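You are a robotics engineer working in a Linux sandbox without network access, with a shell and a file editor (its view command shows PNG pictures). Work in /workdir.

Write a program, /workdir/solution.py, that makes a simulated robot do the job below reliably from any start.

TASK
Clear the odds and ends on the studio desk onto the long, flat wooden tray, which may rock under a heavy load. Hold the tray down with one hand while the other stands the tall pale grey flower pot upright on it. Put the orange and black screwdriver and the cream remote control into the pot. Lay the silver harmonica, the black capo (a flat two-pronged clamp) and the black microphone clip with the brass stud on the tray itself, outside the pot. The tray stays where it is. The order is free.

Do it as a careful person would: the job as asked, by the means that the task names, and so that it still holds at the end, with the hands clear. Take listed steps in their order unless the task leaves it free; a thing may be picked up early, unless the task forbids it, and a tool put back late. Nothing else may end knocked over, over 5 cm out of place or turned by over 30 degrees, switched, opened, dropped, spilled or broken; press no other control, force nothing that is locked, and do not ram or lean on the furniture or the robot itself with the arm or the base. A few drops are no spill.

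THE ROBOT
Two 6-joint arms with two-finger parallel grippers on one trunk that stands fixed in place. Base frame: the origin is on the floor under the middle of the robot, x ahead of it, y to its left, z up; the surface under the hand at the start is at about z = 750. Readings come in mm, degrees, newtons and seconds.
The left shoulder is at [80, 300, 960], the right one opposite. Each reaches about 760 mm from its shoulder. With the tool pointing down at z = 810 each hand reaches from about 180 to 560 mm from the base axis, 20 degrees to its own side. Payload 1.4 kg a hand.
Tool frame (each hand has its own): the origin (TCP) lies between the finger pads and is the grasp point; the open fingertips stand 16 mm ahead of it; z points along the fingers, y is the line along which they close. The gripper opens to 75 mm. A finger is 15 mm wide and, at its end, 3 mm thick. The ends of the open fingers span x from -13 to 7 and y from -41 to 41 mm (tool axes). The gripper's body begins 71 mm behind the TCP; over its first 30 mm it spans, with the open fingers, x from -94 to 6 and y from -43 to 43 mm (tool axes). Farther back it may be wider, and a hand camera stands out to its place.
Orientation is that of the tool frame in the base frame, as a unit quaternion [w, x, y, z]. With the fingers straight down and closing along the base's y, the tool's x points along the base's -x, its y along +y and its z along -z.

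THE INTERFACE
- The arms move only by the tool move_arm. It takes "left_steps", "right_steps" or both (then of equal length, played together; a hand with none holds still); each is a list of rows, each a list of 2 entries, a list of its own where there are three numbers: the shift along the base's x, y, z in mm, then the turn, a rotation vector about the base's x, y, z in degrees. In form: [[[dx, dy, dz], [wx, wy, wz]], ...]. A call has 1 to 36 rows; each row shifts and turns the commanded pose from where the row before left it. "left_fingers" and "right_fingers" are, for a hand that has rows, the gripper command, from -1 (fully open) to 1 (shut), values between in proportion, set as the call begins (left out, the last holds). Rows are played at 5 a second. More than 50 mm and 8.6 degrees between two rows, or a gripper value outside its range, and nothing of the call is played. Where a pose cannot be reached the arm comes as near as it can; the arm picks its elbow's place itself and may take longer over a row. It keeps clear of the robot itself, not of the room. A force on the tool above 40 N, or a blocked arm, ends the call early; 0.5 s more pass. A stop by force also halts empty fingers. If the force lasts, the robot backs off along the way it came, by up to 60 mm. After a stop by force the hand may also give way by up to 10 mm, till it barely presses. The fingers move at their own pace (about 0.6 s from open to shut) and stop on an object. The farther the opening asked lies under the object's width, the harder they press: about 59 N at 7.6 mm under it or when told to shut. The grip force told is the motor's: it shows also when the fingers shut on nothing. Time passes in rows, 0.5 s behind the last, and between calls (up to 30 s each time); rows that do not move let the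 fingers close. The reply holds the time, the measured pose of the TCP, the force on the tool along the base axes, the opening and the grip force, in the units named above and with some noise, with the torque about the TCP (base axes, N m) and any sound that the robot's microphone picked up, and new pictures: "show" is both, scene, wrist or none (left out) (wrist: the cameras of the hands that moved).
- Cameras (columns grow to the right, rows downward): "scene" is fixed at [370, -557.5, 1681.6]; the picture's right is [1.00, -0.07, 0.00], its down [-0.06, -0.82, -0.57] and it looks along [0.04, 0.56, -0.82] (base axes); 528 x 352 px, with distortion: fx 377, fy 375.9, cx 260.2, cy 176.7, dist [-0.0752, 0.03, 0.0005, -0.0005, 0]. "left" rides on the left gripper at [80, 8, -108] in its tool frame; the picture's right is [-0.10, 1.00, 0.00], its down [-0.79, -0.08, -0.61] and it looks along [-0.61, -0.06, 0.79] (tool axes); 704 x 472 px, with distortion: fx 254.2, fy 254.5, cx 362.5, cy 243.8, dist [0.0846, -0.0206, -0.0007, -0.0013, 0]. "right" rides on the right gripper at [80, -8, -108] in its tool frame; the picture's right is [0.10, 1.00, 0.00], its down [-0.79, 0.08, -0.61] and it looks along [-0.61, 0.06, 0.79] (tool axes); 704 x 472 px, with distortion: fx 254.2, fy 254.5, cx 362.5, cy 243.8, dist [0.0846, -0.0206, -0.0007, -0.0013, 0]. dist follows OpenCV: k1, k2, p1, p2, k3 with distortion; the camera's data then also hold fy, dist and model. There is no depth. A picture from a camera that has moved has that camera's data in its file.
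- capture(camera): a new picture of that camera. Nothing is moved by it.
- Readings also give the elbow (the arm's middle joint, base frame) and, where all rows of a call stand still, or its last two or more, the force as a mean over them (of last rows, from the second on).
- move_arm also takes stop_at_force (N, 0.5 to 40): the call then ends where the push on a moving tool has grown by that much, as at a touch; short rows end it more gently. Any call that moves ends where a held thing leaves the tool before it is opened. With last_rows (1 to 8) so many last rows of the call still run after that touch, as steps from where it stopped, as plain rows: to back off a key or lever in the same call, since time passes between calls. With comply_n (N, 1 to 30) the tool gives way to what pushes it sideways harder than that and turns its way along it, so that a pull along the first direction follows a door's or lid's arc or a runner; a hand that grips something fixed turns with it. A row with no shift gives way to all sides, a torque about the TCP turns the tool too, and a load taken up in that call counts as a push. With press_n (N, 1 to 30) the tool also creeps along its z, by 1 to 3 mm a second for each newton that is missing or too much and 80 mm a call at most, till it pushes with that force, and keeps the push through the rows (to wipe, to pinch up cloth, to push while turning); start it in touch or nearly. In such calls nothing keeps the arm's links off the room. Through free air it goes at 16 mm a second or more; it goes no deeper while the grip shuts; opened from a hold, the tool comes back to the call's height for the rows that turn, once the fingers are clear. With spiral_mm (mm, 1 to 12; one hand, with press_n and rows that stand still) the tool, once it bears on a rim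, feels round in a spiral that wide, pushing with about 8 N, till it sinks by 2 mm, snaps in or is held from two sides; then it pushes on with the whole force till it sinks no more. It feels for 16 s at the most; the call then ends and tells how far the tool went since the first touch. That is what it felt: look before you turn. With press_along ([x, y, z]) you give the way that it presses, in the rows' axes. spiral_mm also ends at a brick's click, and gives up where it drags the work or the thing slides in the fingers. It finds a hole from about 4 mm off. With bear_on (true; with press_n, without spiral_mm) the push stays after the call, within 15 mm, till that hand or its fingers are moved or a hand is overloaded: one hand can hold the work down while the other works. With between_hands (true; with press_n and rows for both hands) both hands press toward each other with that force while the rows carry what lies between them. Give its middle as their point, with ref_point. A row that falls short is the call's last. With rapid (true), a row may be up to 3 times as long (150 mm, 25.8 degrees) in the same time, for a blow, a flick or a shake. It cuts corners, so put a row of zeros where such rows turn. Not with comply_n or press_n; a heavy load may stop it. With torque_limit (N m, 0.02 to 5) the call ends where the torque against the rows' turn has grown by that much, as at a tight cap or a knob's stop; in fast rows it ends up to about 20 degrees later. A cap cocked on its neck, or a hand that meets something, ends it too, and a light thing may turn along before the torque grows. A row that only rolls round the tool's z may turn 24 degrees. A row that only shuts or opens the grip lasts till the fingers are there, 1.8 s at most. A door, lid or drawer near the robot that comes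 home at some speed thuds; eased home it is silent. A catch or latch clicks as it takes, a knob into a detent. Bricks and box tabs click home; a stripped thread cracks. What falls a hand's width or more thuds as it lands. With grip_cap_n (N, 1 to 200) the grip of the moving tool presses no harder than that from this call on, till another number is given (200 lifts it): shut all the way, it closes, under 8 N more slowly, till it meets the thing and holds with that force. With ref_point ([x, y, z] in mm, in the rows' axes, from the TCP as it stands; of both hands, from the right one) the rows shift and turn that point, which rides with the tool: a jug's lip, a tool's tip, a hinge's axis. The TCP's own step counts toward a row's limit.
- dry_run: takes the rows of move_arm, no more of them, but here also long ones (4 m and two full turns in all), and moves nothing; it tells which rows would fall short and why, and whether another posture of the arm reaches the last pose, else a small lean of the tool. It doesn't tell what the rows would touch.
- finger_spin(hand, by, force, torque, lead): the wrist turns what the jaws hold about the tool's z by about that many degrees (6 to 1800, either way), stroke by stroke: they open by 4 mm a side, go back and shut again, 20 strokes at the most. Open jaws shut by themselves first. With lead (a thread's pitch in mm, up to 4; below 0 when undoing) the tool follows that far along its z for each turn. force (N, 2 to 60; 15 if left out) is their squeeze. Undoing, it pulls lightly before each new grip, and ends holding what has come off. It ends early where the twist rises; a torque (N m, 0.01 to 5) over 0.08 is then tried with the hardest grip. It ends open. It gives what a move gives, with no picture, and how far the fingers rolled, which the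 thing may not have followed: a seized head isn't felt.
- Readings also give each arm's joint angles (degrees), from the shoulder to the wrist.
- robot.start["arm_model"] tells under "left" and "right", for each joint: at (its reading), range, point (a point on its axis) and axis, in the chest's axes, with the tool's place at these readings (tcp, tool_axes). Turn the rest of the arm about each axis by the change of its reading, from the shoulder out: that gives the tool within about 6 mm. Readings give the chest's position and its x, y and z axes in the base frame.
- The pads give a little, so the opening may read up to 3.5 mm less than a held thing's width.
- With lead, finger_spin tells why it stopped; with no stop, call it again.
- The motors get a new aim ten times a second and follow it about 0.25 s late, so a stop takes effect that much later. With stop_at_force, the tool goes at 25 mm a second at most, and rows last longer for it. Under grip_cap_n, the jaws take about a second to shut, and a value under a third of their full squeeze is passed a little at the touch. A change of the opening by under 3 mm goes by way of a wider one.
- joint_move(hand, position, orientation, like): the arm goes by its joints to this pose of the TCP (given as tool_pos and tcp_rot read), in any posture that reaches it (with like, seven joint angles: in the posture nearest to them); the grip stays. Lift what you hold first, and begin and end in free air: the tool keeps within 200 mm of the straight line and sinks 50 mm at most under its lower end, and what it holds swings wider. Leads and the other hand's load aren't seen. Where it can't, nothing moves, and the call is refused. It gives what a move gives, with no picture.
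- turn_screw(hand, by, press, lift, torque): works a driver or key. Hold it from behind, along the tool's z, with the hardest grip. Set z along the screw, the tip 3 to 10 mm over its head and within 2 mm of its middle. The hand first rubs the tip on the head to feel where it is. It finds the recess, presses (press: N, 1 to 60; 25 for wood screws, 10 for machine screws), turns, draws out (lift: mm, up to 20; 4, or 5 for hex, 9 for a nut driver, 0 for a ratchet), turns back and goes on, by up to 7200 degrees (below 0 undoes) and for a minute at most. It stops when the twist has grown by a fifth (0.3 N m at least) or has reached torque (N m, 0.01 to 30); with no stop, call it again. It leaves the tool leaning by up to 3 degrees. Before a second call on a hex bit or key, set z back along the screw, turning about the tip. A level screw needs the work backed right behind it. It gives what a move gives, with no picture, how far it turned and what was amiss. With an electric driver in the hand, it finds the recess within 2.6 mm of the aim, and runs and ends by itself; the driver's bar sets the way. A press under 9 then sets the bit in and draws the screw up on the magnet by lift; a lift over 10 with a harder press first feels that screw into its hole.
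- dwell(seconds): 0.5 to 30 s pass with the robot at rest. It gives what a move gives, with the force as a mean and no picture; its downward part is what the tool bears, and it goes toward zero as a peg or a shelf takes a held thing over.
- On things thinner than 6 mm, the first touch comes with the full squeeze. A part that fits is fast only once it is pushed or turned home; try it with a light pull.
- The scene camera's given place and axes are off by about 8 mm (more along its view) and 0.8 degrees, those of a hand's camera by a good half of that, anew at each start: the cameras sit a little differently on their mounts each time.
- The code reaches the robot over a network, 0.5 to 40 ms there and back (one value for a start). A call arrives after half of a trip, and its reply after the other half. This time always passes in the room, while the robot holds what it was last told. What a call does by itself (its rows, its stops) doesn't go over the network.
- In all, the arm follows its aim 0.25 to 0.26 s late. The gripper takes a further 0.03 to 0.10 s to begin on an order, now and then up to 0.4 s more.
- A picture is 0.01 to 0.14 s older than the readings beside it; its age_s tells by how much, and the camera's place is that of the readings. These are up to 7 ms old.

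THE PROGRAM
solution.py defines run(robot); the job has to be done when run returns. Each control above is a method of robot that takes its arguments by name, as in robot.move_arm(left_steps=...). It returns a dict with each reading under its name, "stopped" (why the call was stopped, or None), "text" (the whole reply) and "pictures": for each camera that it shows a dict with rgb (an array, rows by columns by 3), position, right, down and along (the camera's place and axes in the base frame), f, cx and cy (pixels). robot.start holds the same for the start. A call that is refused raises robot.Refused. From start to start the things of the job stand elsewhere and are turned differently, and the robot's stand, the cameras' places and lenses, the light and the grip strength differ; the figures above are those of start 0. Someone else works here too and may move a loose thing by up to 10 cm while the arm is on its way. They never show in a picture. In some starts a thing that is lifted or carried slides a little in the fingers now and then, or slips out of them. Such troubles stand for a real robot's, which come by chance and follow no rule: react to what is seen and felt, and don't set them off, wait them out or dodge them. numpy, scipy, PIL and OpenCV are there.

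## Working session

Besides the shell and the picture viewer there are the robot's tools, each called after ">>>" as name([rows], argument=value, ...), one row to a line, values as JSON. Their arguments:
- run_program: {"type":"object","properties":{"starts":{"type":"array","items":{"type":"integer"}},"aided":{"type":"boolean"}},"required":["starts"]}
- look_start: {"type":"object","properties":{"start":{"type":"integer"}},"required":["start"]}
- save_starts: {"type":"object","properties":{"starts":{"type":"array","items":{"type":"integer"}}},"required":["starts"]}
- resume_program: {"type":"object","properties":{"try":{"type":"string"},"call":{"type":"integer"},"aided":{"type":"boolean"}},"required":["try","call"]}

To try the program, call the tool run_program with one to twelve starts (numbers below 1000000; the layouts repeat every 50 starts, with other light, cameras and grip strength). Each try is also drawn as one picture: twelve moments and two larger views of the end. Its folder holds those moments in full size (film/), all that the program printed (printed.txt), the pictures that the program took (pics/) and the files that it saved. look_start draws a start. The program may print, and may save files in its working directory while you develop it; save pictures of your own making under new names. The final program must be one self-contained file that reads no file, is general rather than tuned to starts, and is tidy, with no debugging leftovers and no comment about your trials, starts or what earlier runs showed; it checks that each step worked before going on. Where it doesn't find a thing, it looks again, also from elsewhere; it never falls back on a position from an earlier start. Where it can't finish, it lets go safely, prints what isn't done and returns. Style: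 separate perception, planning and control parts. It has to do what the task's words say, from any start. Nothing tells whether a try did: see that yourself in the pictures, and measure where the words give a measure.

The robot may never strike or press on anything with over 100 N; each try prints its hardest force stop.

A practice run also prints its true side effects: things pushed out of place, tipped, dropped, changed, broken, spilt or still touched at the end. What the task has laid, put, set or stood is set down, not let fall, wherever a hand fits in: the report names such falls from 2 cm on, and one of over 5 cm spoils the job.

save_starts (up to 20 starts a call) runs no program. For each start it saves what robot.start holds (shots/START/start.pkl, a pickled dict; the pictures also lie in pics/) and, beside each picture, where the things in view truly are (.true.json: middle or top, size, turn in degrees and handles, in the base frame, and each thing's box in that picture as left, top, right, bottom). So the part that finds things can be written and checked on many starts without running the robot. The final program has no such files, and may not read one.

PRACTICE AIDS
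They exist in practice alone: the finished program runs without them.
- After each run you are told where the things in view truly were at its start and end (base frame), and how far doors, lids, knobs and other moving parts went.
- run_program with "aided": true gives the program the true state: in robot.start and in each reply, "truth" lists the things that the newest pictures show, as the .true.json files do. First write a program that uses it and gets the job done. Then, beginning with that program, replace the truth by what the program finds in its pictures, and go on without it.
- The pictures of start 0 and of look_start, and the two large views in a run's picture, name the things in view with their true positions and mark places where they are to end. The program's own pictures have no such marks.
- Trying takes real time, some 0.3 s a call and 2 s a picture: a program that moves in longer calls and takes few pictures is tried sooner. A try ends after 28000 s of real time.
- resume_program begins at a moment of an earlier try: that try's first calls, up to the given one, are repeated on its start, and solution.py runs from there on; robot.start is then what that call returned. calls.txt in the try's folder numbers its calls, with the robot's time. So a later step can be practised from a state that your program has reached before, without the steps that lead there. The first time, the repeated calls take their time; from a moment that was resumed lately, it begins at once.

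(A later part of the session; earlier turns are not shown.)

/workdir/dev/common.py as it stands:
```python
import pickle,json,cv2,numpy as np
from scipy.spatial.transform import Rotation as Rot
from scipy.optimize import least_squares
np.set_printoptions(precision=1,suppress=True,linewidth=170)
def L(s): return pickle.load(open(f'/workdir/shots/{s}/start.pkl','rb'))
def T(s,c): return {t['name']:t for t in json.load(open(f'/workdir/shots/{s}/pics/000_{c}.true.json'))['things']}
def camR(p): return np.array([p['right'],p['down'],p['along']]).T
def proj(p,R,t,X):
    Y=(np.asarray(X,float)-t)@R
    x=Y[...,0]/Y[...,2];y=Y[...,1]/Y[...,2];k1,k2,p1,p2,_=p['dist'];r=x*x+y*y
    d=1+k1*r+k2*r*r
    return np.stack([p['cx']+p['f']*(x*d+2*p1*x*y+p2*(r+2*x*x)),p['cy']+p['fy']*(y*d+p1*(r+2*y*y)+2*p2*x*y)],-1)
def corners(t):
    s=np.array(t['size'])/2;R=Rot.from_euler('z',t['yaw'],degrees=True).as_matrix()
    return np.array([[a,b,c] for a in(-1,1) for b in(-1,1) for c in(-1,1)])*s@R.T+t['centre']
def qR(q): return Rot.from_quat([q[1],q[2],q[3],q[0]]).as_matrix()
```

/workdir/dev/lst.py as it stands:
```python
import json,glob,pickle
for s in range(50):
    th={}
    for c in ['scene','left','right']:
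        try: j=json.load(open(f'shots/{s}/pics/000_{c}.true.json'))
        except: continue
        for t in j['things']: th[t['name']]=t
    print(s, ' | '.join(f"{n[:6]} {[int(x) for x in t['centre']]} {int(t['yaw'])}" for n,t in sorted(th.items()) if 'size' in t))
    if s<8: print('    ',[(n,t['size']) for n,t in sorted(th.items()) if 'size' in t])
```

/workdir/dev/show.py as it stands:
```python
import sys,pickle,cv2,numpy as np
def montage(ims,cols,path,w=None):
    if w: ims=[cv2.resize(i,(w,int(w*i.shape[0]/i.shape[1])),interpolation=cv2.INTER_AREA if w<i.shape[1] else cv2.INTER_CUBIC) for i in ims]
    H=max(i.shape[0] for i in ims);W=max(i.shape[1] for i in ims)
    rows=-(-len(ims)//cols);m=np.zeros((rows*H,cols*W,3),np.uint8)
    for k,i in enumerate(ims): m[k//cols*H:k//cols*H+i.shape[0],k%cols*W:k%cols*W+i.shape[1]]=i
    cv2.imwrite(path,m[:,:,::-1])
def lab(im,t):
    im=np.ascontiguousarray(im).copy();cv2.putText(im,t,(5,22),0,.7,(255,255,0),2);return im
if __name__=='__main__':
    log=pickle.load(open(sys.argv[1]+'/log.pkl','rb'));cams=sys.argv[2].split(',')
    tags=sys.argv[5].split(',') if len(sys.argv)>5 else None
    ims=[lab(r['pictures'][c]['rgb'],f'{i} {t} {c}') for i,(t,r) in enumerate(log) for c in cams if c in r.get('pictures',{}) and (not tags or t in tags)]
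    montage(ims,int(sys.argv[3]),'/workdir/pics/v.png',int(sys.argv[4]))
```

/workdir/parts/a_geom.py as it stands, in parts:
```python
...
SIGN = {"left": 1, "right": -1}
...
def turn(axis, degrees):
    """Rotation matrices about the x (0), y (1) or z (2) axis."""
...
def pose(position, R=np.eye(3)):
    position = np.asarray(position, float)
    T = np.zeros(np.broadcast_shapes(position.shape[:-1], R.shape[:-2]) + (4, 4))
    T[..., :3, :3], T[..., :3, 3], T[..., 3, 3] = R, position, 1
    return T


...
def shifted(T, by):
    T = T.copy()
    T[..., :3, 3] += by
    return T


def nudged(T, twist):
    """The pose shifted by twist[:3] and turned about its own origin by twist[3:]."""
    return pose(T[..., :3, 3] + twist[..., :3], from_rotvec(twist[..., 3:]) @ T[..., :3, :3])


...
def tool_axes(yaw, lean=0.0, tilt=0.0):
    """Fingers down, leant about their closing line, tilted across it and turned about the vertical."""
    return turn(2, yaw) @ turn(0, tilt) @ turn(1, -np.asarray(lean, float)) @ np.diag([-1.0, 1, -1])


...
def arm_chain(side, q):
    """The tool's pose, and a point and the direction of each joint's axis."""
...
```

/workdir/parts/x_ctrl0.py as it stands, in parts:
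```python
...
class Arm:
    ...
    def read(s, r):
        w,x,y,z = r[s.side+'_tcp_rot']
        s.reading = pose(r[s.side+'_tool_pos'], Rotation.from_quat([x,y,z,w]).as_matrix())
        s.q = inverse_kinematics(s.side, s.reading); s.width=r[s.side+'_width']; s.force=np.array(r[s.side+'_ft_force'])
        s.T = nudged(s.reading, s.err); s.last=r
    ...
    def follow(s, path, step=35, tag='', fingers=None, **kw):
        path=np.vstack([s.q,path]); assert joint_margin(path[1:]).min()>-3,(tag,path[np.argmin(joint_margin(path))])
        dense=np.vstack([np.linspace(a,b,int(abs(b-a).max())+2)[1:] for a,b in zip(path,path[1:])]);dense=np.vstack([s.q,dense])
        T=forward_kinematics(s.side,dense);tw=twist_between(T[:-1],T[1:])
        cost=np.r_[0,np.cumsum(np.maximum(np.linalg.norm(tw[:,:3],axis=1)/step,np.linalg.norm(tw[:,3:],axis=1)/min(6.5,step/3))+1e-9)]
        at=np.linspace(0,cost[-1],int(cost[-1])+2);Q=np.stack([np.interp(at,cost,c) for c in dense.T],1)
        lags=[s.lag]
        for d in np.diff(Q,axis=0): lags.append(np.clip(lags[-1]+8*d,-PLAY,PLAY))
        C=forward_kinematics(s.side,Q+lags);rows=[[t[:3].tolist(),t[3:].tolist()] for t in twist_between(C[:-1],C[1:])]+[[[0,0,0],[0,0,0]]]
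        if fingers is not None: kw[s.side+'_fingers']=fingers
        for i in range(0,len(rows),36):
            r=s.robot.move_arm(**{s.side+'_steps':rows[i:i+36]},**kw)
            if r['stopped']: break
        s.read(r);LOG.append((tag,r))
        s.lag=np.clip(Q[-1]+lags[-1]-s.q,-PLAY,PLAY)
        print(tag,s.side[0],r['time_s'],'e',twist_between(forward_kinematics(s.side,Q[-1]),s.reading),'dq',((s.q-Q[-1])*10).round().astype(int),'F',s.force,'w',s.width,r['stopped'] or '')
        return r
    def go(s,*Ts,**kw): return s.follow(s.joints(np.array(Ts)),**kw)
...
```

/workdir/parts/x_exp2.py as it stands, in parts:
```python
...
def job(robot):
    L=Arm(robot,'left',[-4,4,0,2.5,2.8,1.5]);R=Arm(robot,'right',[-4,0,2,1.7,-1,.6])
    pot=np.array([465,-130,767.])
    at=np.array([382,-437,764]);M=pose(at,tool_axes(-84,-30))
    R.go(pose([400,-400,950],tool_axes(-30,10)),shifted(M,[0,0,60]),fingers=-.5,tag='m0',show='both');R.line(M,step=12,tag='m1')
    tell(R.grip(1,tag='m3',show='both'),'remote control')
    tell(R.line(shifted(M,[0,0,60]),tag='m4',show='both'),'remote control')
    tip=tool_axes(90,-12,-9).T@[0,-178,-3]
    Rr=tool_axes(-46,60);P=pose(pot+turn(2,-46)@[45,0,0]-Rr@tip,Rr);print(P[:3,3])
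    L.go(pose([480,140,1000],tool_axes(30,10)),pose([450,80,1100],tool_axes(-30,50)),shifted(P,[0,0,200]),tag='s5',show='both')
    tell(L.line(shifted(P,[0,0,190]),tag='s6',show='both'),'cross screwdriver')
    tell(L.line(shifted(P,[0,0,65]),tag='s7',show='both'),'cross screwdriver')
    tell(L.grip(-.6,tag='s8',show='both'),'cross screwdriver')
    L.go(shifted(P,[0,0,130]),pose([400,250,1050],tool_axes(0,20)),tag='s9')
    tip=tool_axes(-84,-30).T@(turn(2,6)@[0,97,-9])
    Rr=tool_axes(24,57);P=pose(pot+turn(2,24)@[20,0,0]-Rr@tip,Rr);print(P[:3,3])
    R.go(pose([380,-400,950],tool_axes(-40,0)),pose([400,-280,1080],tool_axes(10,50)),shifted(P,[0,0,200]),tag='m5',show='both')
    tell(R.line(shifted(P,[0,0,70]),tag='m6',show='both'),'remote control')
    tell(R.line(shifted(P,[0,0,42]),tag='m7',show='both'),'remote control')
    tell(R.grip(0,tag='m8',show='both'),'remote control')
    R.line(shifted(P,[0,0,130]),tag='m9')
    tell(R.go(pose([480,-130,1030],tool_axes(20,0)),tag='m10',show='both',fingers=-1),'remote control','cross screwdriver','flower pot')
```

View /workdir/pics/v.png

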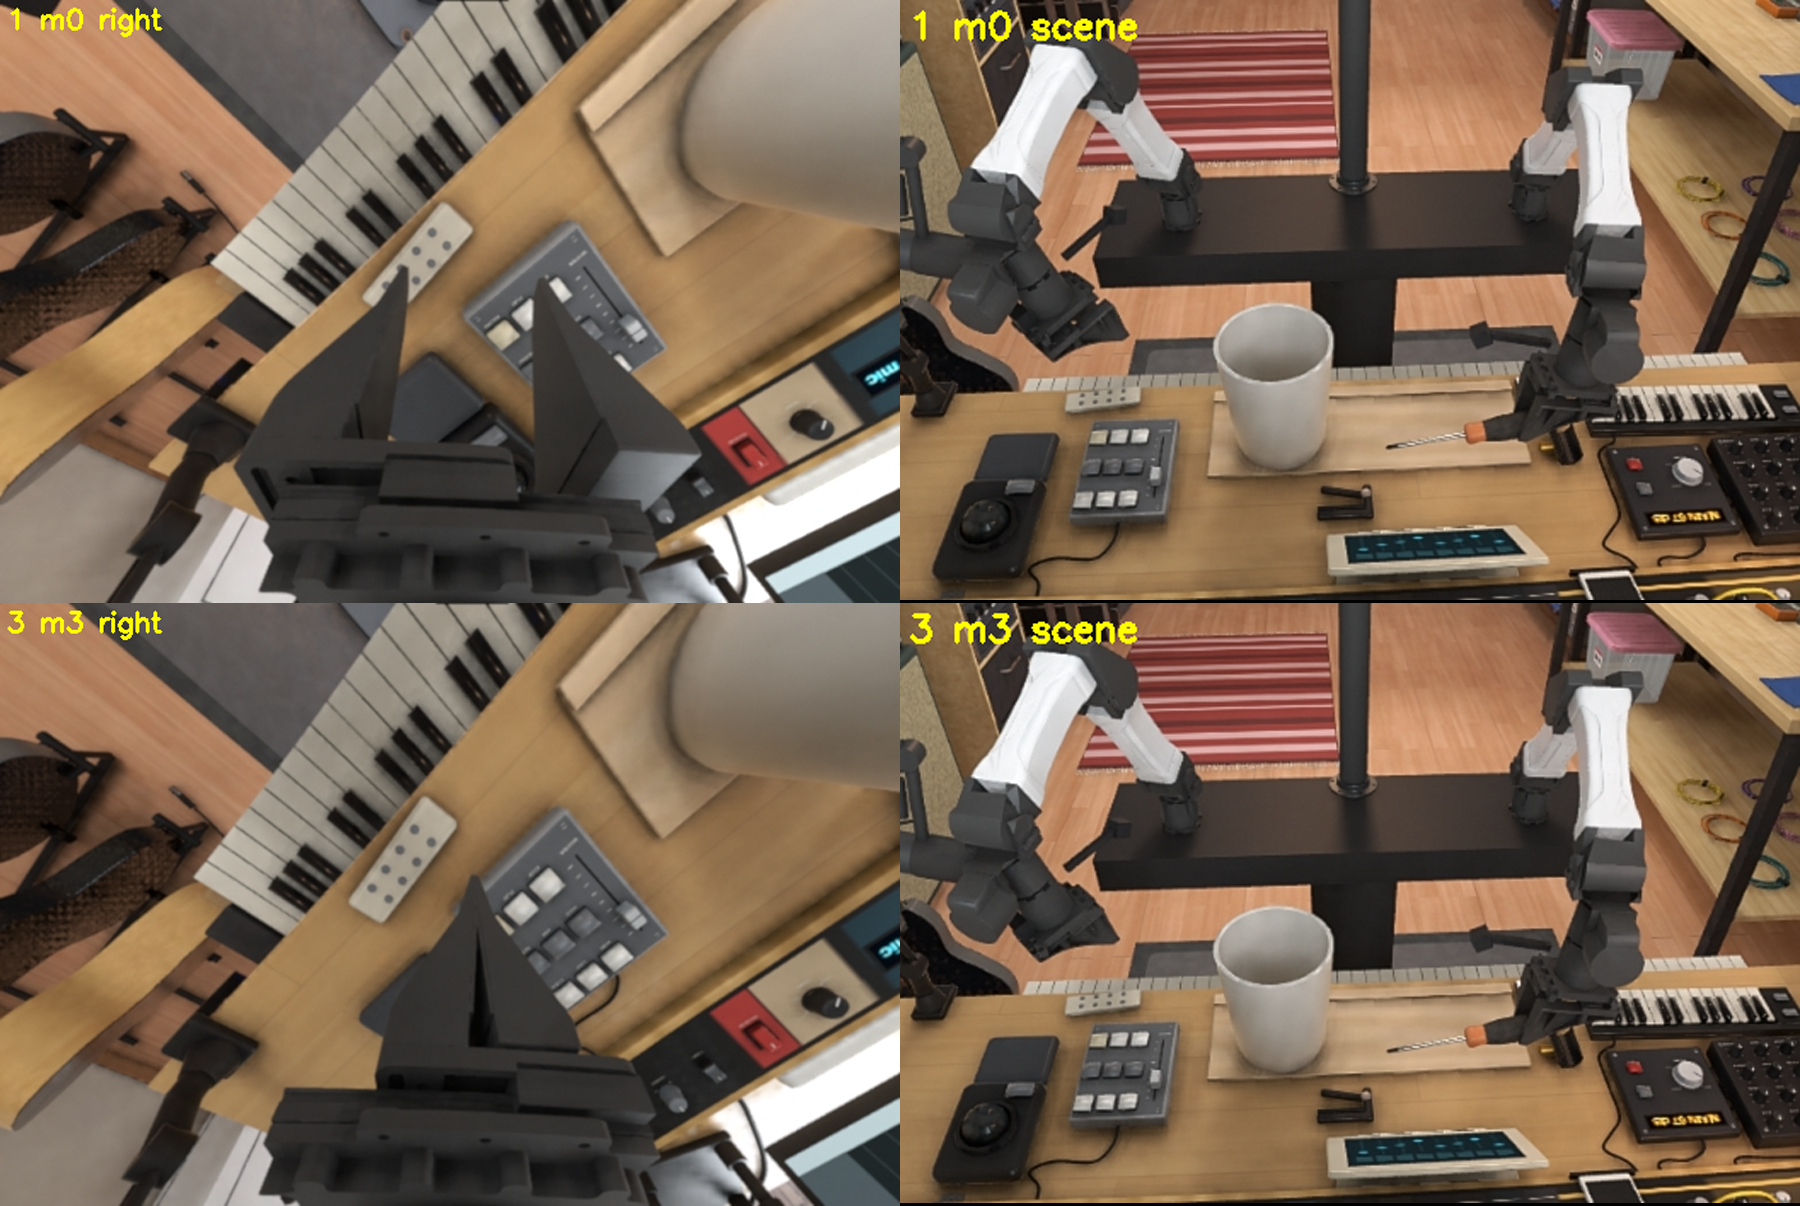

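```bash
cd /workdir/dev; cat > /tmp/t.py <<'EOF'
import sys;sys.path[:0]=['/workdir/parts','/workdir/dev']
from a_geom import *
from common import *
from show import *
log=pickle.load(open('/workdir/runs/008_start5/log.pkl','rb'))
for t,r in log:
    q=np.array(r['right_joint angles'])[[0,1,3,4,5,6]];print(t,q,arm_chain('right',q)[1][2:5].ravel(),r['right_tool_pos'])
ims=[]
for s in range(50):
    p=L(s)['pictures']['scene'];tr=T(s,'scene')['keyboard tray']['centre'];d=np.array([tr[0]-450,tr[1]+10,0])
    u=proj(p,camR(p),p['position'],np.array([400,-600,1050])+d)
    if 20<u[0]<508 and 20<u[1]<330:
        im=p['rgb'].copy();cv2.circle(im,tuple(u.astype(int)),3,(255,0,0),-1);ims.append(lab(im,f'{s} {d[:2]}'))
print(len(ims));montage(ims[:16],4,'/workdir/pics/v.png',500)
EOF
python /tmp/t.py
```

```text
start [15.9  8.9 98.1 30.6 91.2  0.7] [ 118.5 -283.3 1220.8  360.7 -214.3 1206.6  408.7 -200.7 1151.9] [486.0, -181.5, 999.7]
m0 [-17.9  31.8  83.9  75.7  82.   28.6] [ 211.4 -348.9 1184.4  446.3 -424.8 1132.2  432.3 -420.3 1059.6] [379.7, -356.7, 908.6]
m1 [-17.7  32.7  84.   73.9  80.6  32.3] [ 214.9 -349.4 1182.2  449.1 -424.2 1125.7  436.2 -420.  1052.9] [388.1, -352.0, 901.9]
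m3 [-17.7  32.7  84.1  73.4  80.6  32.4] [ 214.9 -349.4 1182.2  449.  -424.2 1125.2  436.5 -420.2 1052.4] [389.9, -352.4, 901.4]
m4 [-17.8  34.1  82.   77.5  77.5  37.4] [ 220.  -351.4 1178.6  454.6 -426.7 1124.7  438.  -421.4 1052.8] [389.6, -340.8, 908.5]
12
```

View /workdir/pics/v.png

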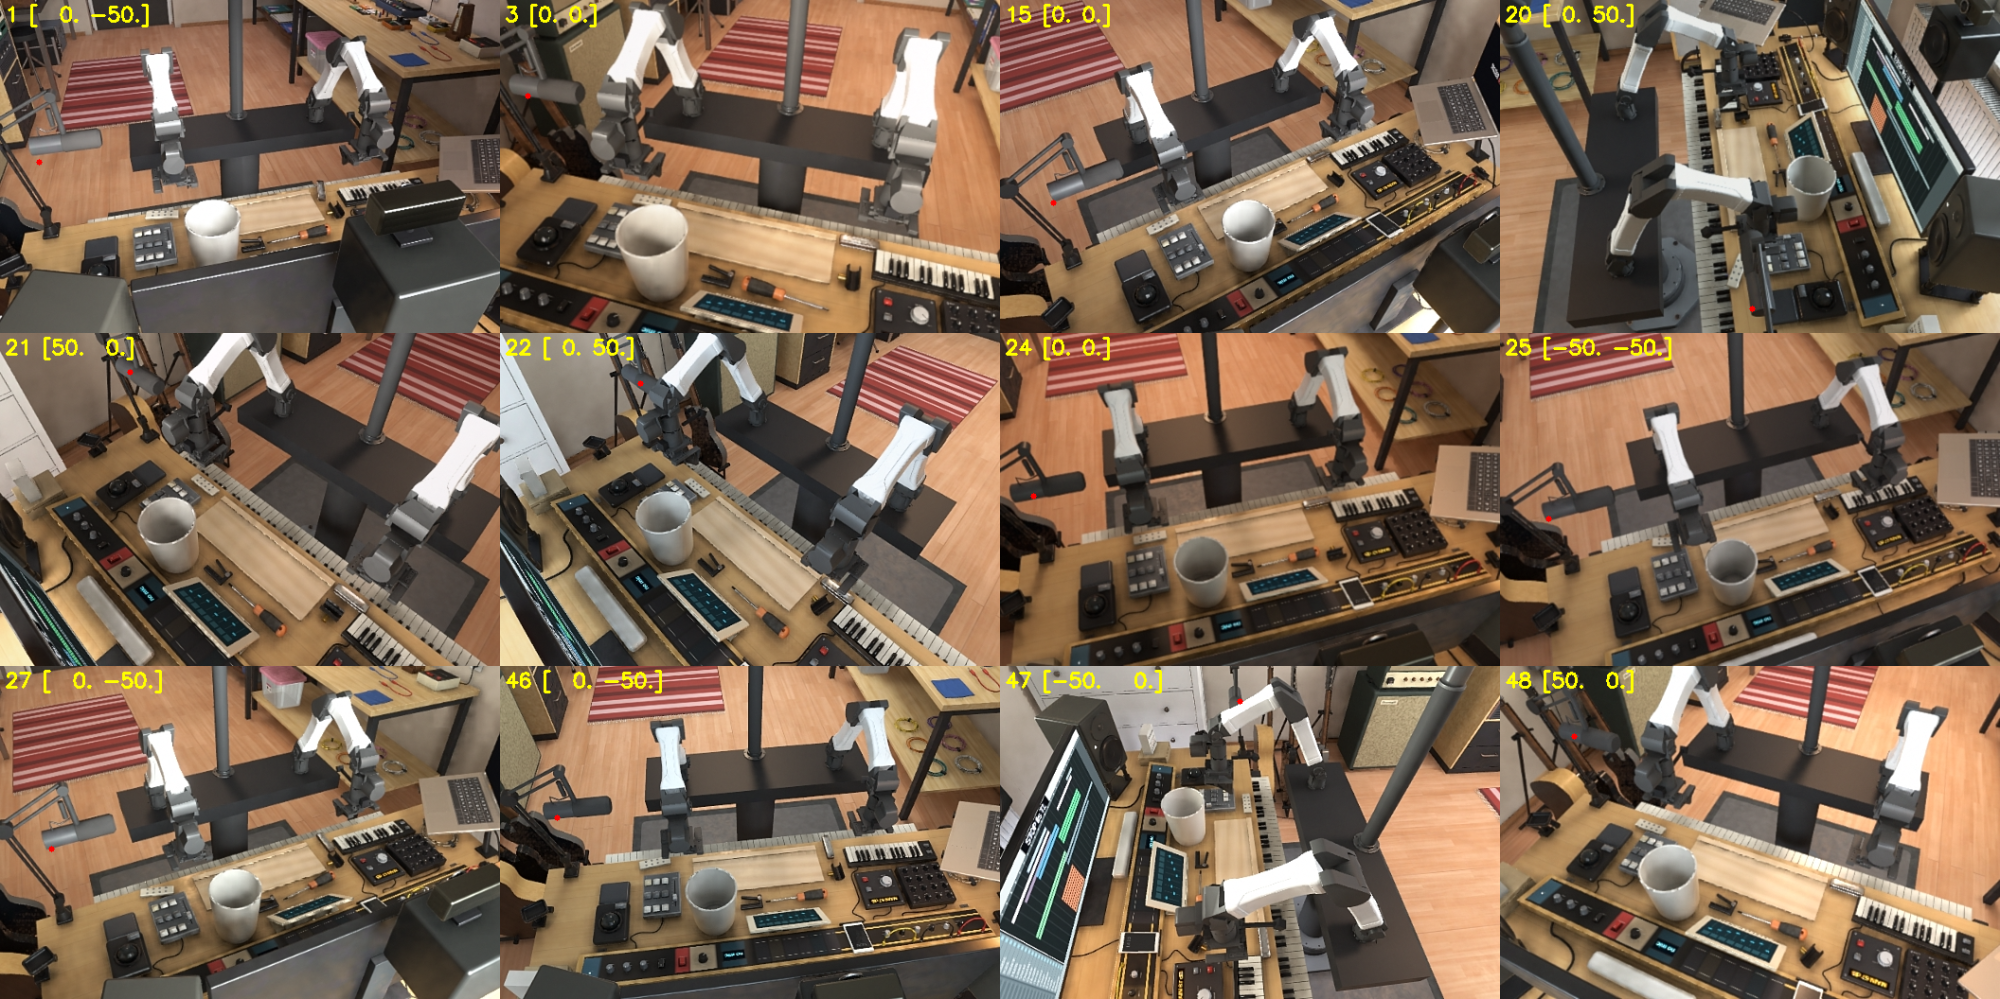

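```bash
cd /workdir/dev; cat > /tmp/t.py <<'EOF'
import sys;sys.path[:0]=['/workdir/parts','/workdir/dev']
from common import *
O={1:((100,139),(30,144)),3:((82,95),(5,80)),15:((120,169),(48,187)),21:((161,53),(122,28)),22:((167,62),(127,40)),24:((84,149),(11,159)),25:((113,164),(45,176)),27:((113,156),(43,171)),46:((110,139),(45,146)),48:((118,77),(63,63))}
def tri(O,k,x0):
    def f(X):
        o=[]
        for s,v in O.items():
            p=L(s)['pictures']['scene'];tr=T(s,'scene')['keyboard tray']['centre'];d=np.array([tr[0]-450,tr[1]+10,0])
            o.append(proj(p,camR(p),p['position'],X+d)-np.array(v[k])*528/500)
        return np.concatenate(o)
    o=least_squares(f,x0);print(o.x,o.fun)
tri(O,0,[400,-500,1050.]);tri(O,1,[400,-500,1050.])
tri({15:((427,141),),24:((432,184),),25:((413,171),),27:((428,143),),46:((447,167),),1:((447,192),)},0,[500,500,900.])
EOF
python /tmp/t.py; python lst.py | cut -c1-200 | head -60
```

```text
[ 407.5 -429.1 1085.7] [ 0.9  5.   0.3 -1.8 -4.4  1.3 -1.9  0.3 -0.  -1.2  8.7 -3.4 -4.4 -0.7  1.4  1.4  2.4  1.1 -2.  -2.6]
[ 425.7 -602.5 1111.5] [-0.1  5.1  6.9 -1.7 -2.   8.  -5.3 -3.7  2.6 -3.9 11.8 -3.3 -5.6  4.6  1.   0.9  1.9 -2.  -4.1 -6.6]
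[559.1 584.6 861.5] [ -9.9  -5.9  -1.4 -12.5  21.4 -12.6   0.3  15.   -4.1  28.   -9.8 -10.3]
0 
     []
1 
     []
2 
     []
3 
     []
4 
     []
5 
     []
6 
     []
7 
     []
8 
9 
10 
11 
12 
13 
14 
15 
16 
17 
18 
19 
20 
21 
22 
23 
24 
25 
26 
27 
28 
29 
30 
31 
32 
33 
34 
35 
36 
37 
38 
39 
40 
41 
42 
43 
44 
45 
46 
47 
48 
49 
```

```bash
cd /workdir/parts; python - <<'EOF'
s=open('x_exp2.py').read()
s=s.replace("at=np.array([382,-437,764]);M=pose(at,tool_axes(-84,-30))","at=np.array([374,-355,766]);M=pose(at,tool_axes(96,-10))")
s=s.replace("R.go(pose([400,-400,950],tool_axes(-30,10)),shifted(M,[0,0,60])","R.go(pose([370,-280,990],tool_axes(0,20)),pose([330,-330,870],tool_axes(30,0)),shifted(M,[0,0,40])")
s=s.replace("shifted(M,[0,0,60]),tag='m4'","shifted(M,[-30,0,50]),tag='m4'")
s=s.replace("Rr=tool_axes(-46,60);P=pose(pot+turn(2,-46)@[45,0,0]-Rr@tip,Rr)","Rr=tool_axes(-46,75);P=pose(pot-Rr@tip,Rr)")
s=s.replace("tool_axes(-84,-30).T@(turn(2,6)@[0,97,-9])","tool_axes(96,-10).T@(turn(2,6)@[0,-95,-9])")
s=s.replace("Rr=tool_axes(24,57);P=pose(pot+turn(2,24)@[20,0,0]-Rr@tip,Rr)","Rr=tool_axes(24,70);P=pose(pot+turn(2,24)@[0,0,0]-Rr@tip,Rr)")
s=s.replace("R.go(pose([380,-400,950],tool_axes(-40,0)),pose([400,-280,1080],tool_axes(10,50))","R.go(pose([330,-290,900],tool_axes(30,10)),pose([370,-250,1080],tool_axes(10,50))")
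s=s.replace("[0,0,70]),tag='m6'","[0,0,100]),tag='m6'").replace("[0,0,42]),tag='m7'","[0,0,75]),tag='m7'")
open('x_exp2.py','w').write(s)
EOF
cat a_geom.py x_ctrl0.py x_exp2.py > ../solution.py
cat > ../dev/fake.py <<'EOF'
# kinematic stand-in, only to catch errors before a try
import sys,runpy,pickle,numpy as np
sys.path[:0]=['/workdir/parts']
from a_geom import *
class Fake:
    def __init__(s,start):
        s.start=start;s.T={}
        for h in SIGN:
            w,x,y,z=start[h+'_tcp_rot'];s.T[h]=pose(start[h+'_tool_pos'],Rotation.from_quat([x,y,z,w]).as_matrix())
    def move_arm(s,**k):
        r=dict(s.start)
        for h in SIGN:
            for a,b in k.get(h+'_steps',[]):
                assert np.linalg.norm(a)<=50 and np.linalg.norm(b)<=8.6,(a,b)
                s.T[h]=nudged(s.T[h],np.r_[a,b])
            x,y,z,w=Rotation.from_matrix(s.T[h][:3,:3]).as_quat();r[h+'_tcp_rot']=[w,x,y,z];r[h+'_tool_pos']=s.T[h][:3,3]
        return r
log=pickle.load(open(sys.argv[1]+'/log.pkl','rb'))
import os;os.chdir('/tmp')
runpy.run_path('/workdir/solution.py')['run'](Fake(log[int(sys.argv[2])][1]))
EOF
python ../dev/fake.py ../runs/007_start5 -1 2>&1 | grep -v "^   " | cut -c1-100
```

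```text
m0 r 37.0 e [-2.9  0.3 -4.  -0.3  0.8  0.5] dq [ 2  6  4 -3  3 -2] F [ 0.3 -1.3 -2.2] w 45.2 
m1 r 37.0 e [-4.4 -0.8 -4.5  0.2  0.7 -0.5] dq [-2  6  4 -3 -3  2] F [ 0.3 -1.3 -2.2] w 45.2 
m3 grip 45.2 0.0 [ 0.3 -1.3 -2.2]  []
m4 r 37.0 e [-2.2  0.2  1.8 -0.3 -0.  -0. ] dq [ 2 -6  4  3  3  2] F [ 0.3 -1.3 -2.2] w 45.2 
[ 469.1 -134.9  944.9]
Traceback (most recent call last):
  File "/workdir/parts/../dev/fake.py", line 20, in <module>
  File "/workdir/solution.py", line 161, in run
  File "/workdir/solution.py", line 176, in job
  File "/workdir/solution.py", line 152, in go
  File "/workdir/solution.py", line 136, in follow
AssertionError: ('s5', array([19.2, 45.7, 34.7, 89.4, 95.9, 47.5]))
```

```bash
cd /workdir/parts; sed -i 's/pose(\[480,140,1000\],tool_axes(30,10))/pose([450,170,1000],tool_axes(30,25))/; s/pose(\[480,-130,1030\],tool_axes(20,0))/pose([500,-130,1060],tool_axes(20,30))/' x_exp2.py; cat a_geom.py x_ctrl0.py x_exp2.py > ../solution.py;python ../dev/fake.py ../runs/007_start5 -1 2>&1 | grep -v "^   " | cut -c1-60
```

```text
m0 r 37.0 e [-2.9  0.3 -4.  -0.3  0.8  0.5] dq [ 2  6  4 -3 
m1 r 37.0 e [-4.4 -0.8 -4.5  0.2  0.7 -0.5] dq [-2  6  4 -3 
m3 grip 45.2 0.0 [ 0.3 -1.3 -2.2]  []
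m4 r 37.0 e [-2.2  0.2  1.8 -0.3 -0.  -0. ] dq [ 2 -6  4  3 
[ 469.1 -134.9  944.9]
s5 l 37.0 e [ 0.6 -3.2 -1.7 -0.2  0.1  0.1] dq [ 2  6 -4 -3 
s6 l 37.0 e [-0.1  2.6  3.8 -0.2 -0.5 -0.1] dq [-2 -6  4 -3 
s7 l 37.0 e [-1.5 -0.9 -8.2  0.4  0.6  0.1] dq [ 2  6  4 -3 
s8 grip 32.9 50.4 [ 9.  -0.9 -1.8]  []
s9 l 37.0 e [-0.6  2.   5.2  0.  -0.7  0.6] dq [-2 -6 -4  3 
[ 472.  -126.9  862.1]
m5 r 37.0 e [-0.5  2.3 -6.7 -0.4  0.6  0.6] dq [ 2  6  4 -3 
m6 r 37.0 e [-0.3 -2.6 -6.5 -0.2  0.7 -0.6] dq [-2  6  4 -3 
m7 r 37.0 e [-2.5  1.5 -6.3 -0.4  0.6  0.6] dq [ 2  6  4 -3 
m8 grip 45.2 0.0 [ 0.3 -1.3 -2.2]  []
m9 r 37.0 e [ 1.5 -1.9  6.6  0.4 -0.6 -0.6] dq [-2 -6 -4  3 
m10 r 37.0 e [ 1.5 -2.  -3.  -0.3  0.4 -0.6] dq [-2  6 -4  3
```

>>> resume_program(try="runs/007_start5", call=23, aided=true)

```text
start 5: the program crashed; ended at 57 s after 9 calls; force stops 1, the hardest at 40 N; side effects: sill pot tipped; remote is still touched; sill pot is still touched; picture: runs/009_start5/film.png
truly, at the start (base frame, mm): capo middle [574.0, -48.0, 756.0], turned -90.0 degrees; keyboard tray middle [450.0, -10.0, 757.0], turned -90.0 degrees; flower pot middle [620.0, -170.0, 843.0], turned -90.0 degrees; cross screwdriver middle [580.0, 100.0, 765.0], turned -90.0 degrees; remote control middle [378.0, -395.0, 755.0], turned 6.0 degrees; harmonica middle [385.0, 269.0, 760.0], turned -90.0 degrees; microphone clip middle [500.0, 252.0, 765.0], turned -90.0 degrees; fifth c mini keyboard key middle [431.0, 320.0, 767.0], turned to -0.0 degrees (shut 0.0, open 3.0); fourth b mini keyboard key middle [429.0, 338.0, 767.0], turned to -0.0 degrees (shut 0.0, open 3.0); stop key middle [471.0, -323.0, 779.0], slid to -0.0 (shut 0.0, open 3.0); fourth a sharp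 mini keyboard key middle [448.0, 347.0, 773.0], turned to -0.0 degrees (shut 0.0, open 3.0); fourth a mini keyboard key middle [426.0, 357.0, 767.0], turned to -0.0 degrees (shut 0.0, open 3.0); play key middle [471.0, -351.0, 779.0], slid to -0.0 (shut 0.0, open 3.0); fourth g sharp mini keyboard key middle [449.0, 365.0, 773.0], turned to -0.0 degrees (shut 0.0, open 3.0); fourth g mini keyboard key middle [426.0, 375.0, 767.0], turned to -0.0 degrees (shut 0.0, open 3.0); fourth f sharp mini keyboard key middle [450.0, 383.0, 773.0], turned to -0.0 degrees (shut 0.0, open 3.0)
truly, at the end (base frame, mm): capo middle [574.0, -49.0, 756.0], turned -90.0 degrees; keyboard tray middle [450.0, -10.0, 757.0], turned -90.0 degrees; flower pot middle [464.0, -222.0, 859.0], turned -85.0 degrees; cross screwdriver middle [540.0, -39.0, 770.0], turned -38.0 degrees; remote control middle [352.0, -395.0, 802.0], turned 5.0 degrees; harmonica middle [385.0, 269.0, 760.0], turned -90.0 degrees; microphone clip middle [500.0, 252.0, 765.0], turned -90.0 degrees; play key middle [471.0, -351.0, 779.0], slid to -0.0 (shut 0.0, open 3.0); record key middle [471.0, -379.0, 779.0], slid to -0.0 (shut 0.0, open 3.0); stop key middle [471.0, -323.0, 779.0], slid to -0.0 (shut 0.0, open 3.0); sixth b piano key middle [314.0, -363.0, 669.0], turned to -0.0 degrees (shut 0.0, open 4.0); seventh c piano key middle [314.0, -384.0, 669.0], turned to -0.0 degrees (shut 0.0, open 4.0); sixth a piano key middle [306.0, -338.0, 668.0], turned to -0.0 degrees (shut 0.0, open 4.0); sixth g piano key middle [306.0, -315.0, 668.0], turned to -0.0 degrees (shut 0.0, open 4.0); seventh d piano key middle [306.0, -409.0, 668.0], turned to -0.0 degrees (shut 0.0, open 4.0); sixth f piano key middle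 [314.0, -290.0, 669.0], turned to -0.0 degrees (shut 0.0, open 4.0)
truly, parts that move: fifth c mini keyboard key turns from 0 (shut) to 3 (open) degrees: -0 at the start, -0 to -0 on the way, -0 at the end; fourth b mini keyboard key turns from 0 (shut) to 3 (open) degrees: -0 at the start, -0 to -0 on the way, -0 at the end; stop key slides from 0 (shut) to 3 (open) mm: -0 at the start, -0 to -0 on the way, -0 at the end; fourth a sharp mini keyboard key turns from 0 (shut) to 3 (open) degrees: -0 at the start, -0 to -0 on the way, -0 at the end; fourth a mini keyboard key turns from 0 (shut) to 3 (open) degrees: -0 at the start, -0 to -0 on the way, -0 at the end; play key slides from 0 (shut) to 3 (open) mm: -0 at the start, -0 to -0 on the way, -0 at the end; fourth g sharp mini keyboard key turns from 0 (shut) to 3 (open) degrees: -0 at the start, -0 to -0 on the way, -0 at the end; fourth g mini keyboard key turns from 0 (shut) to 3 (open) degrees: -0 at the start, -0 to -0 on the way, -0 at the end
m0 r 41.9 e [-0.  -1.   5.1  1.2  0.2 -0.1] dq [ -8 -10  -5  14 -12  -7] F [0.8 0.5 1.8] w 56.0 
m1 r 43.5 e [-0.2  0.5  5.8 -0.3  0.2  0.8] dq [  2 -10   0  12   3  -5] F [-0.4 -0.5  0.4] w 56.0 stopped in row 5 (right hand): the force on the tool passed its limit at 40 N (the readings are from after the stop); the commanded pose is now the measured one
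m3 grip 33.4 49.6 [-0.4  0.5  0.1]  []
    remote control [382.0, -396.0, 756.0] 5.0 0 [750.0, 761.0]
m4 r 46.3 e [ 1.6  1.2  3.1  0.4 -0.3  0.2] dq [ 0 -6 -3  4 -3 -2] F [ 4.1 -0.4 -1.9] w 33.4 
    remote control [353.0, -395.0, 803.0] 4.0 1 [796.0, 809.0]
[ 469.1 -134.9  944.9]
s5 l 52.5 e [  3.    7.1 -13.9   2.6   0.8   1.3] dq [-3  1  8 15 13 -9] F [-6.1  7.7 -4.6] w 33.1 
s6 l 53.4 e [-2.1 -4.5  0.3 -0.7  0.4 -0.8] dq [ 2  4 -3 -3 -7  7] F [ 4.1 -3.1  1.1] w 33.1 
    cross screwdriver [477.0, -142.0, 1038.0] -165.0 88 [935.0, 1141.0]
s7 l 55.0 e [12.1  4.  37.  -3.4 -5.5  2.5] dq [ -3 -15  -6 -41  24 -13] F [ 3.4 -0.4  4.2] w 33.1 
    cross screwdriver [503.0, -135.0, 953.0] -43.0 94 [850.0, 1056.0]
s8 grip 60.0 0.0 [0.9 0.4 2.3]  []
    cross screwdriver [540.0, -39.0, 770.0] -38.0 79 [744.0, 797.0]
Traceback (most recent call last):
  File "solution.py", line 161, in run
    try: job(robot)
         ~~~^^^^^^^
  File "solution.py", line 180, in job
    L.go(shifted(P,[0,0,130]),pose([400,250,1050],tool_axes(0,20)),tag='s9')
    ~~~~^^^^^^^^^^^^^^^^^^^^^^^^^^^^^^^^^^^^^^^^^^^^^^^^^^^^^^^^^^^^^^^^^^^^
  File "solution.py", line 152, in go
    def go(s,*Ts,**kw): return s.follow(s.joints(np.array(Ts)),**kw)
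                               ~~~~~~~~^^^^^^^^^^^^^^^^^^^^^^^^^^^^^
  File "solution.py", line 146, in follow
    r=s.robot.move_arm(**{s.side+'_steps':rows[i:i+36]},**kw)
Refused: row 1 steps farther than a row can; nothing moved
```

```bash
cd /workdir; python dev/show.py runs/009_start5 left,right,scene 4 490 m0,m3,m4,s5,s6,s7,s8;  python - <<'EOF'
import pickle
for t,r in pickle.load(open('/workdir/runs/009_start5/log.pkl','rb')):
    print(t,r['right_tool_pos'],r['right_joint angles'],[(x['centre'],x['tilt']) for x in r['truth'] if x['name']=='flower pot'],[l for l in r['text'].split('\n') if 'sound' in l or 'micro' in l[:20]])
EOF
```

```text
start [486.0, -181.5, 999.7] [15.9, 8.9, 0.0, 98.1, 30.6, 91.2, 0.7] [([465.0, -131.0, 851.0], 0)] []
m0 [378.0, -356.0, 809.1] [3.2, 23.2, 0.0, 121.1, 36.5, 100.6, -92.2] [([465.0, -131.0, 851.0], 0)] []
m1 [377.8, -354.5, 769.8] [4.1, 29.8, 0.0, 123.3, 27.8, 101.8, -92.1] [([465.0, -131.0, 851.0], 0)] []
m3 [377.9, -354.6, 769.8] [4.1, 29.8, 0.0, 123.3, 27.8, 101.8, -92.1] [([465.0, -131.0, 851.0], 0)] []
m4 [349.6, -353.8, 817.1] [4.3, 16.9, 0.0, 128.3, 35.4, 101.2, -91.3] [([465.0, -131.0, 851.0], 0)] []
s5 [349.3, -353.6, 817.0] [4.4, 16.9, 0.0, 128.3, 35.4, 101.2, -91.3] [([466.0, -172.0, 864.0], 23)] []
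s6 [349.3, -353.6, 817.0] [4.4, 16.9, 0.0, 128.3, 35.4, 101.2, -91.3] [([466.0, -194.0, 865.0], 35)] []
s7 [348.5, -354.0, 816.9] [4.3, 16.9, 0.0, 128.3, 35.6, 101.1, -91.3] [([464.0, -222.0, 859.0], 51)] []
s8 [348.4, -353.9, 816.9] [4.3, 16.9, 0.0, 128.3, 35.6, 101.1, -91.3] [([464.0, -222.0, 859.0], 51)] []
```

View /workdir/pics/v.png

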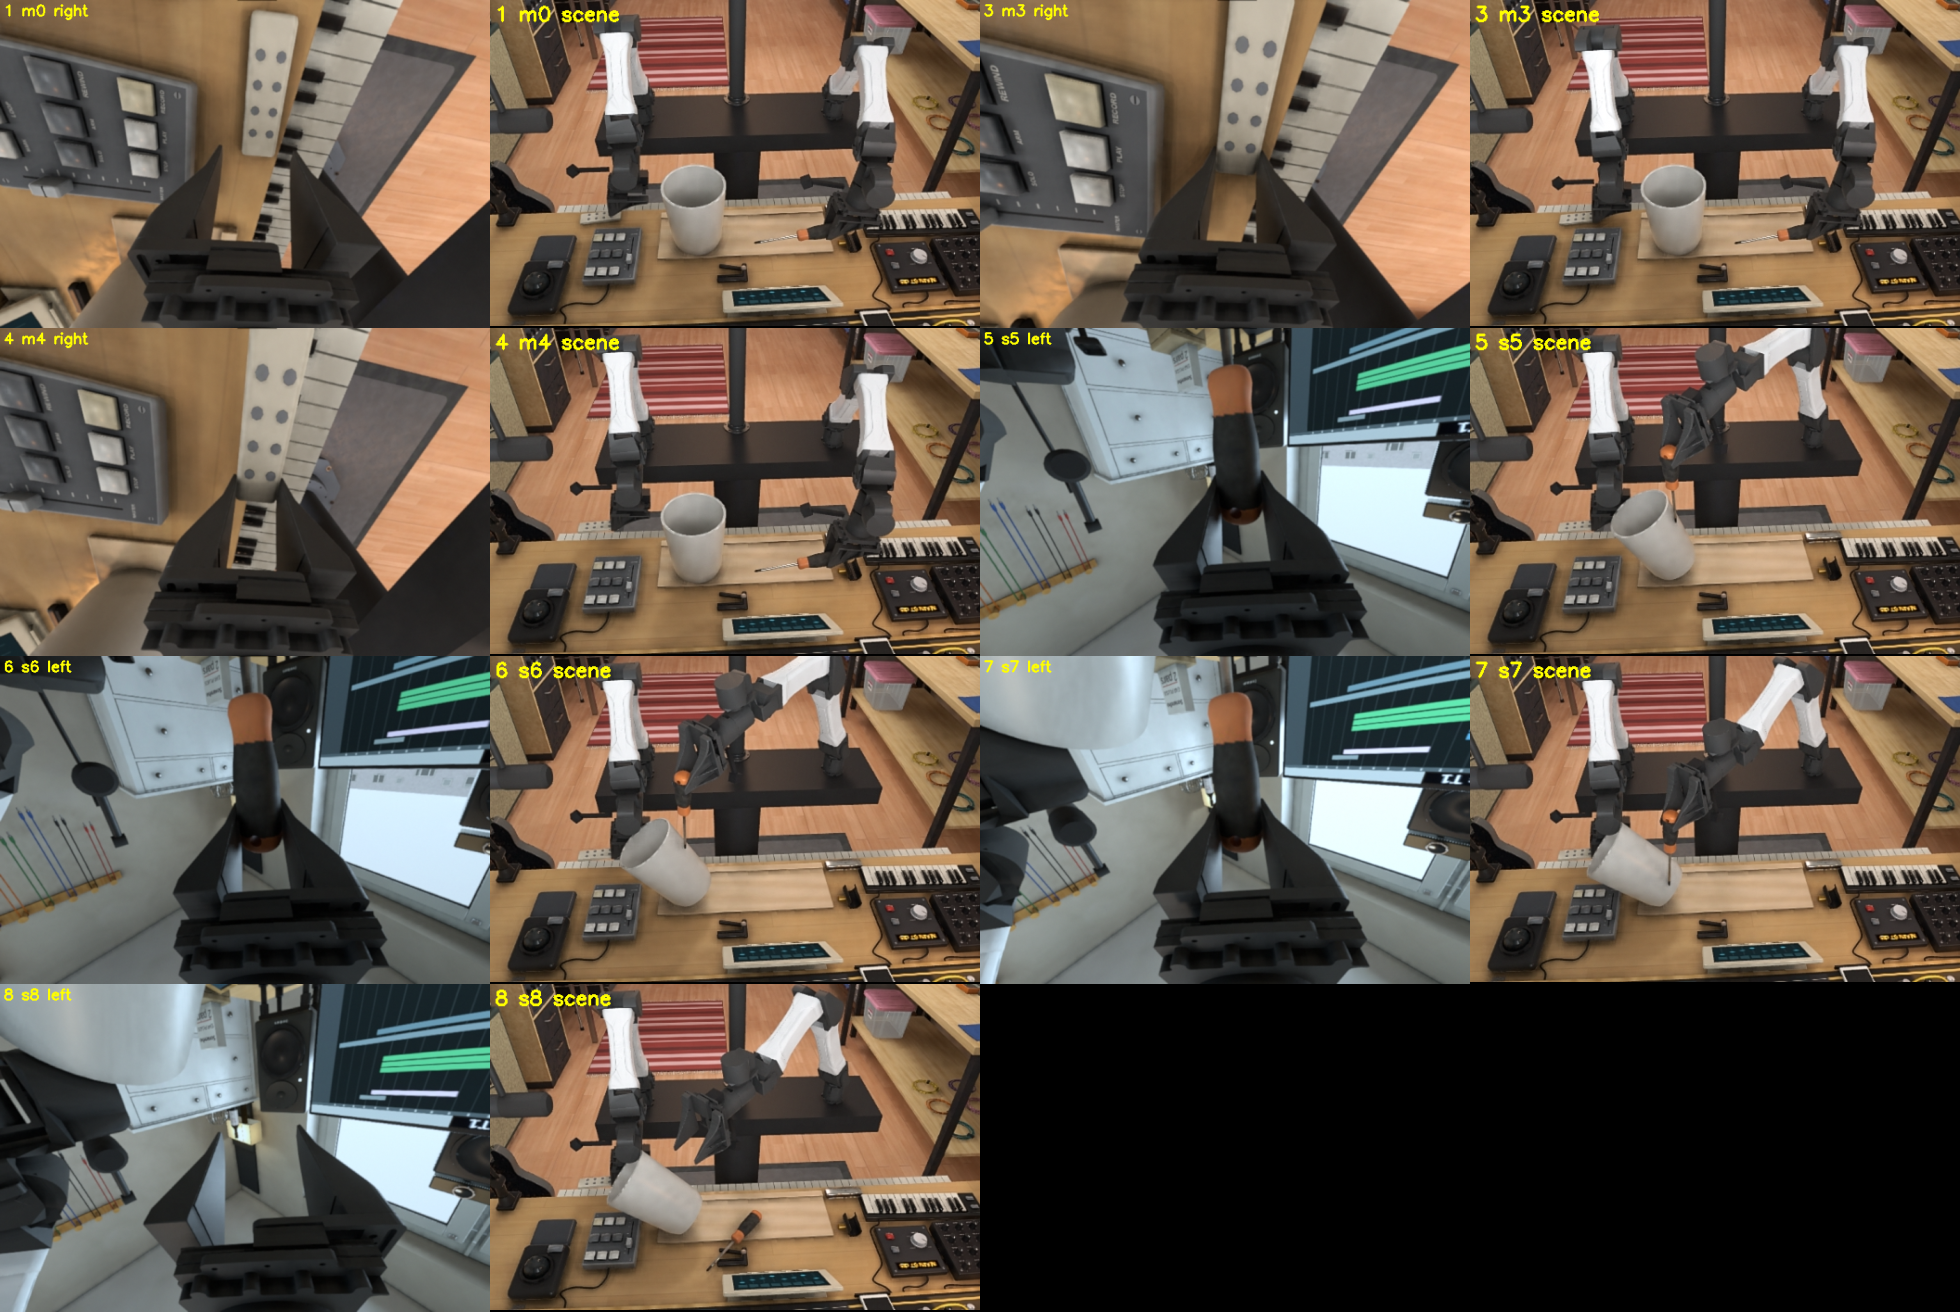

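```bash
cd /workdir/parts; cat ../runs/009_start5/calls.txt | tail -10; python - <<'EOF'
s=open('x_exp2.py').read()
a=s.index("    R.go(pose([370,-280,990]");b=s.index("    tip=tool_axes(90")
s=s[:a]+s[b:]
s=s.replace("pose([450,80,1100],tool_axes(-30,50)),shifted(P,[0,0,200])","pose([450,80,1120],tool_axes(-30,50)),pose([450,20,1190],tool_axes(-36,75)),shifted(P,[0,0,235])")
s=s.replace("[0,0,190]),tag='s6'","[0,0,200]),tag='s6'")
open('x_exp2.py','w').write(s)
s=open('x_ctrl0.py').read()
s=s.replace("min(6.5,step/3)","min(5.5,step/3)")
open('x_ctrl0.py','w').write(s)
EOF
cat a_geom.py x_ctrl0.py x_exp2.py > ../solution.py;python ../dev/fake.py ../runs/009_start5 4 2>&1 | grep -v "^   " | cut -c1-60
```

```text
22 35.4 s move_arm
23 37.0 s move_arm
24 41.9 s move_arm
25 43.5 s move_arm
26 45.2 s move_arm
27 46.3 s move_arm
28 52.5 s move_arm
29 53.4 s move_arm
30 55.0 s move_arm
31 56.7 s move_arm
[ 469.1 -134.9  944.9]
s5 l 46.3 e [ 0.4 -2.4 -3.9  0.5  0.1 -0. ] dq [ 2  6 -4  3 
s6 l 46.3 e [-0.4  2.3  3.8 -0.5 -0.1  0. ] dq [-2 -6  4 -3 
s7 l 46.3 e [-1.2 -0.6 -8.2  0.7  0.3 -0. ] dq [ 2  6  4 -3 
s8 grip 33.1 50.0 [-0.5  0.3  0.3]  []
s9 l 46.3 e [-0.6  2.   5.2  0.  -0.7  0.6] dq [-2 -6 -4  3 
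[ 472.  -126.9  862.1]
m5 r 46.3 e [-0.5  2.3 -6.7 -0.4  0.6  0.6] dq [ 2  6  4 -3 
m6 r 46.3 e [-0.3 -2.6 -6.5 -0.2  0.7 -0.6] dq [-2  6  4 -3 
m7 r 46.3 e [-2.5  1.5 -6.3 -0.4  0.6  0.6] dq [ 2  6  4 -3 
m8 grip 33.4 49.6 [ 4.1 -0.4 -1.9]  []
m9 r 46.3 e [ 1.5 -1.9  6.6  0.4 -0.6 -0.6] dq [-2 -6 -4  3 
m10 r 46.3 e [ 1.5 -2.  -3.  -0.3  0.4 -0.6] dq [-2  6 -4  3
```

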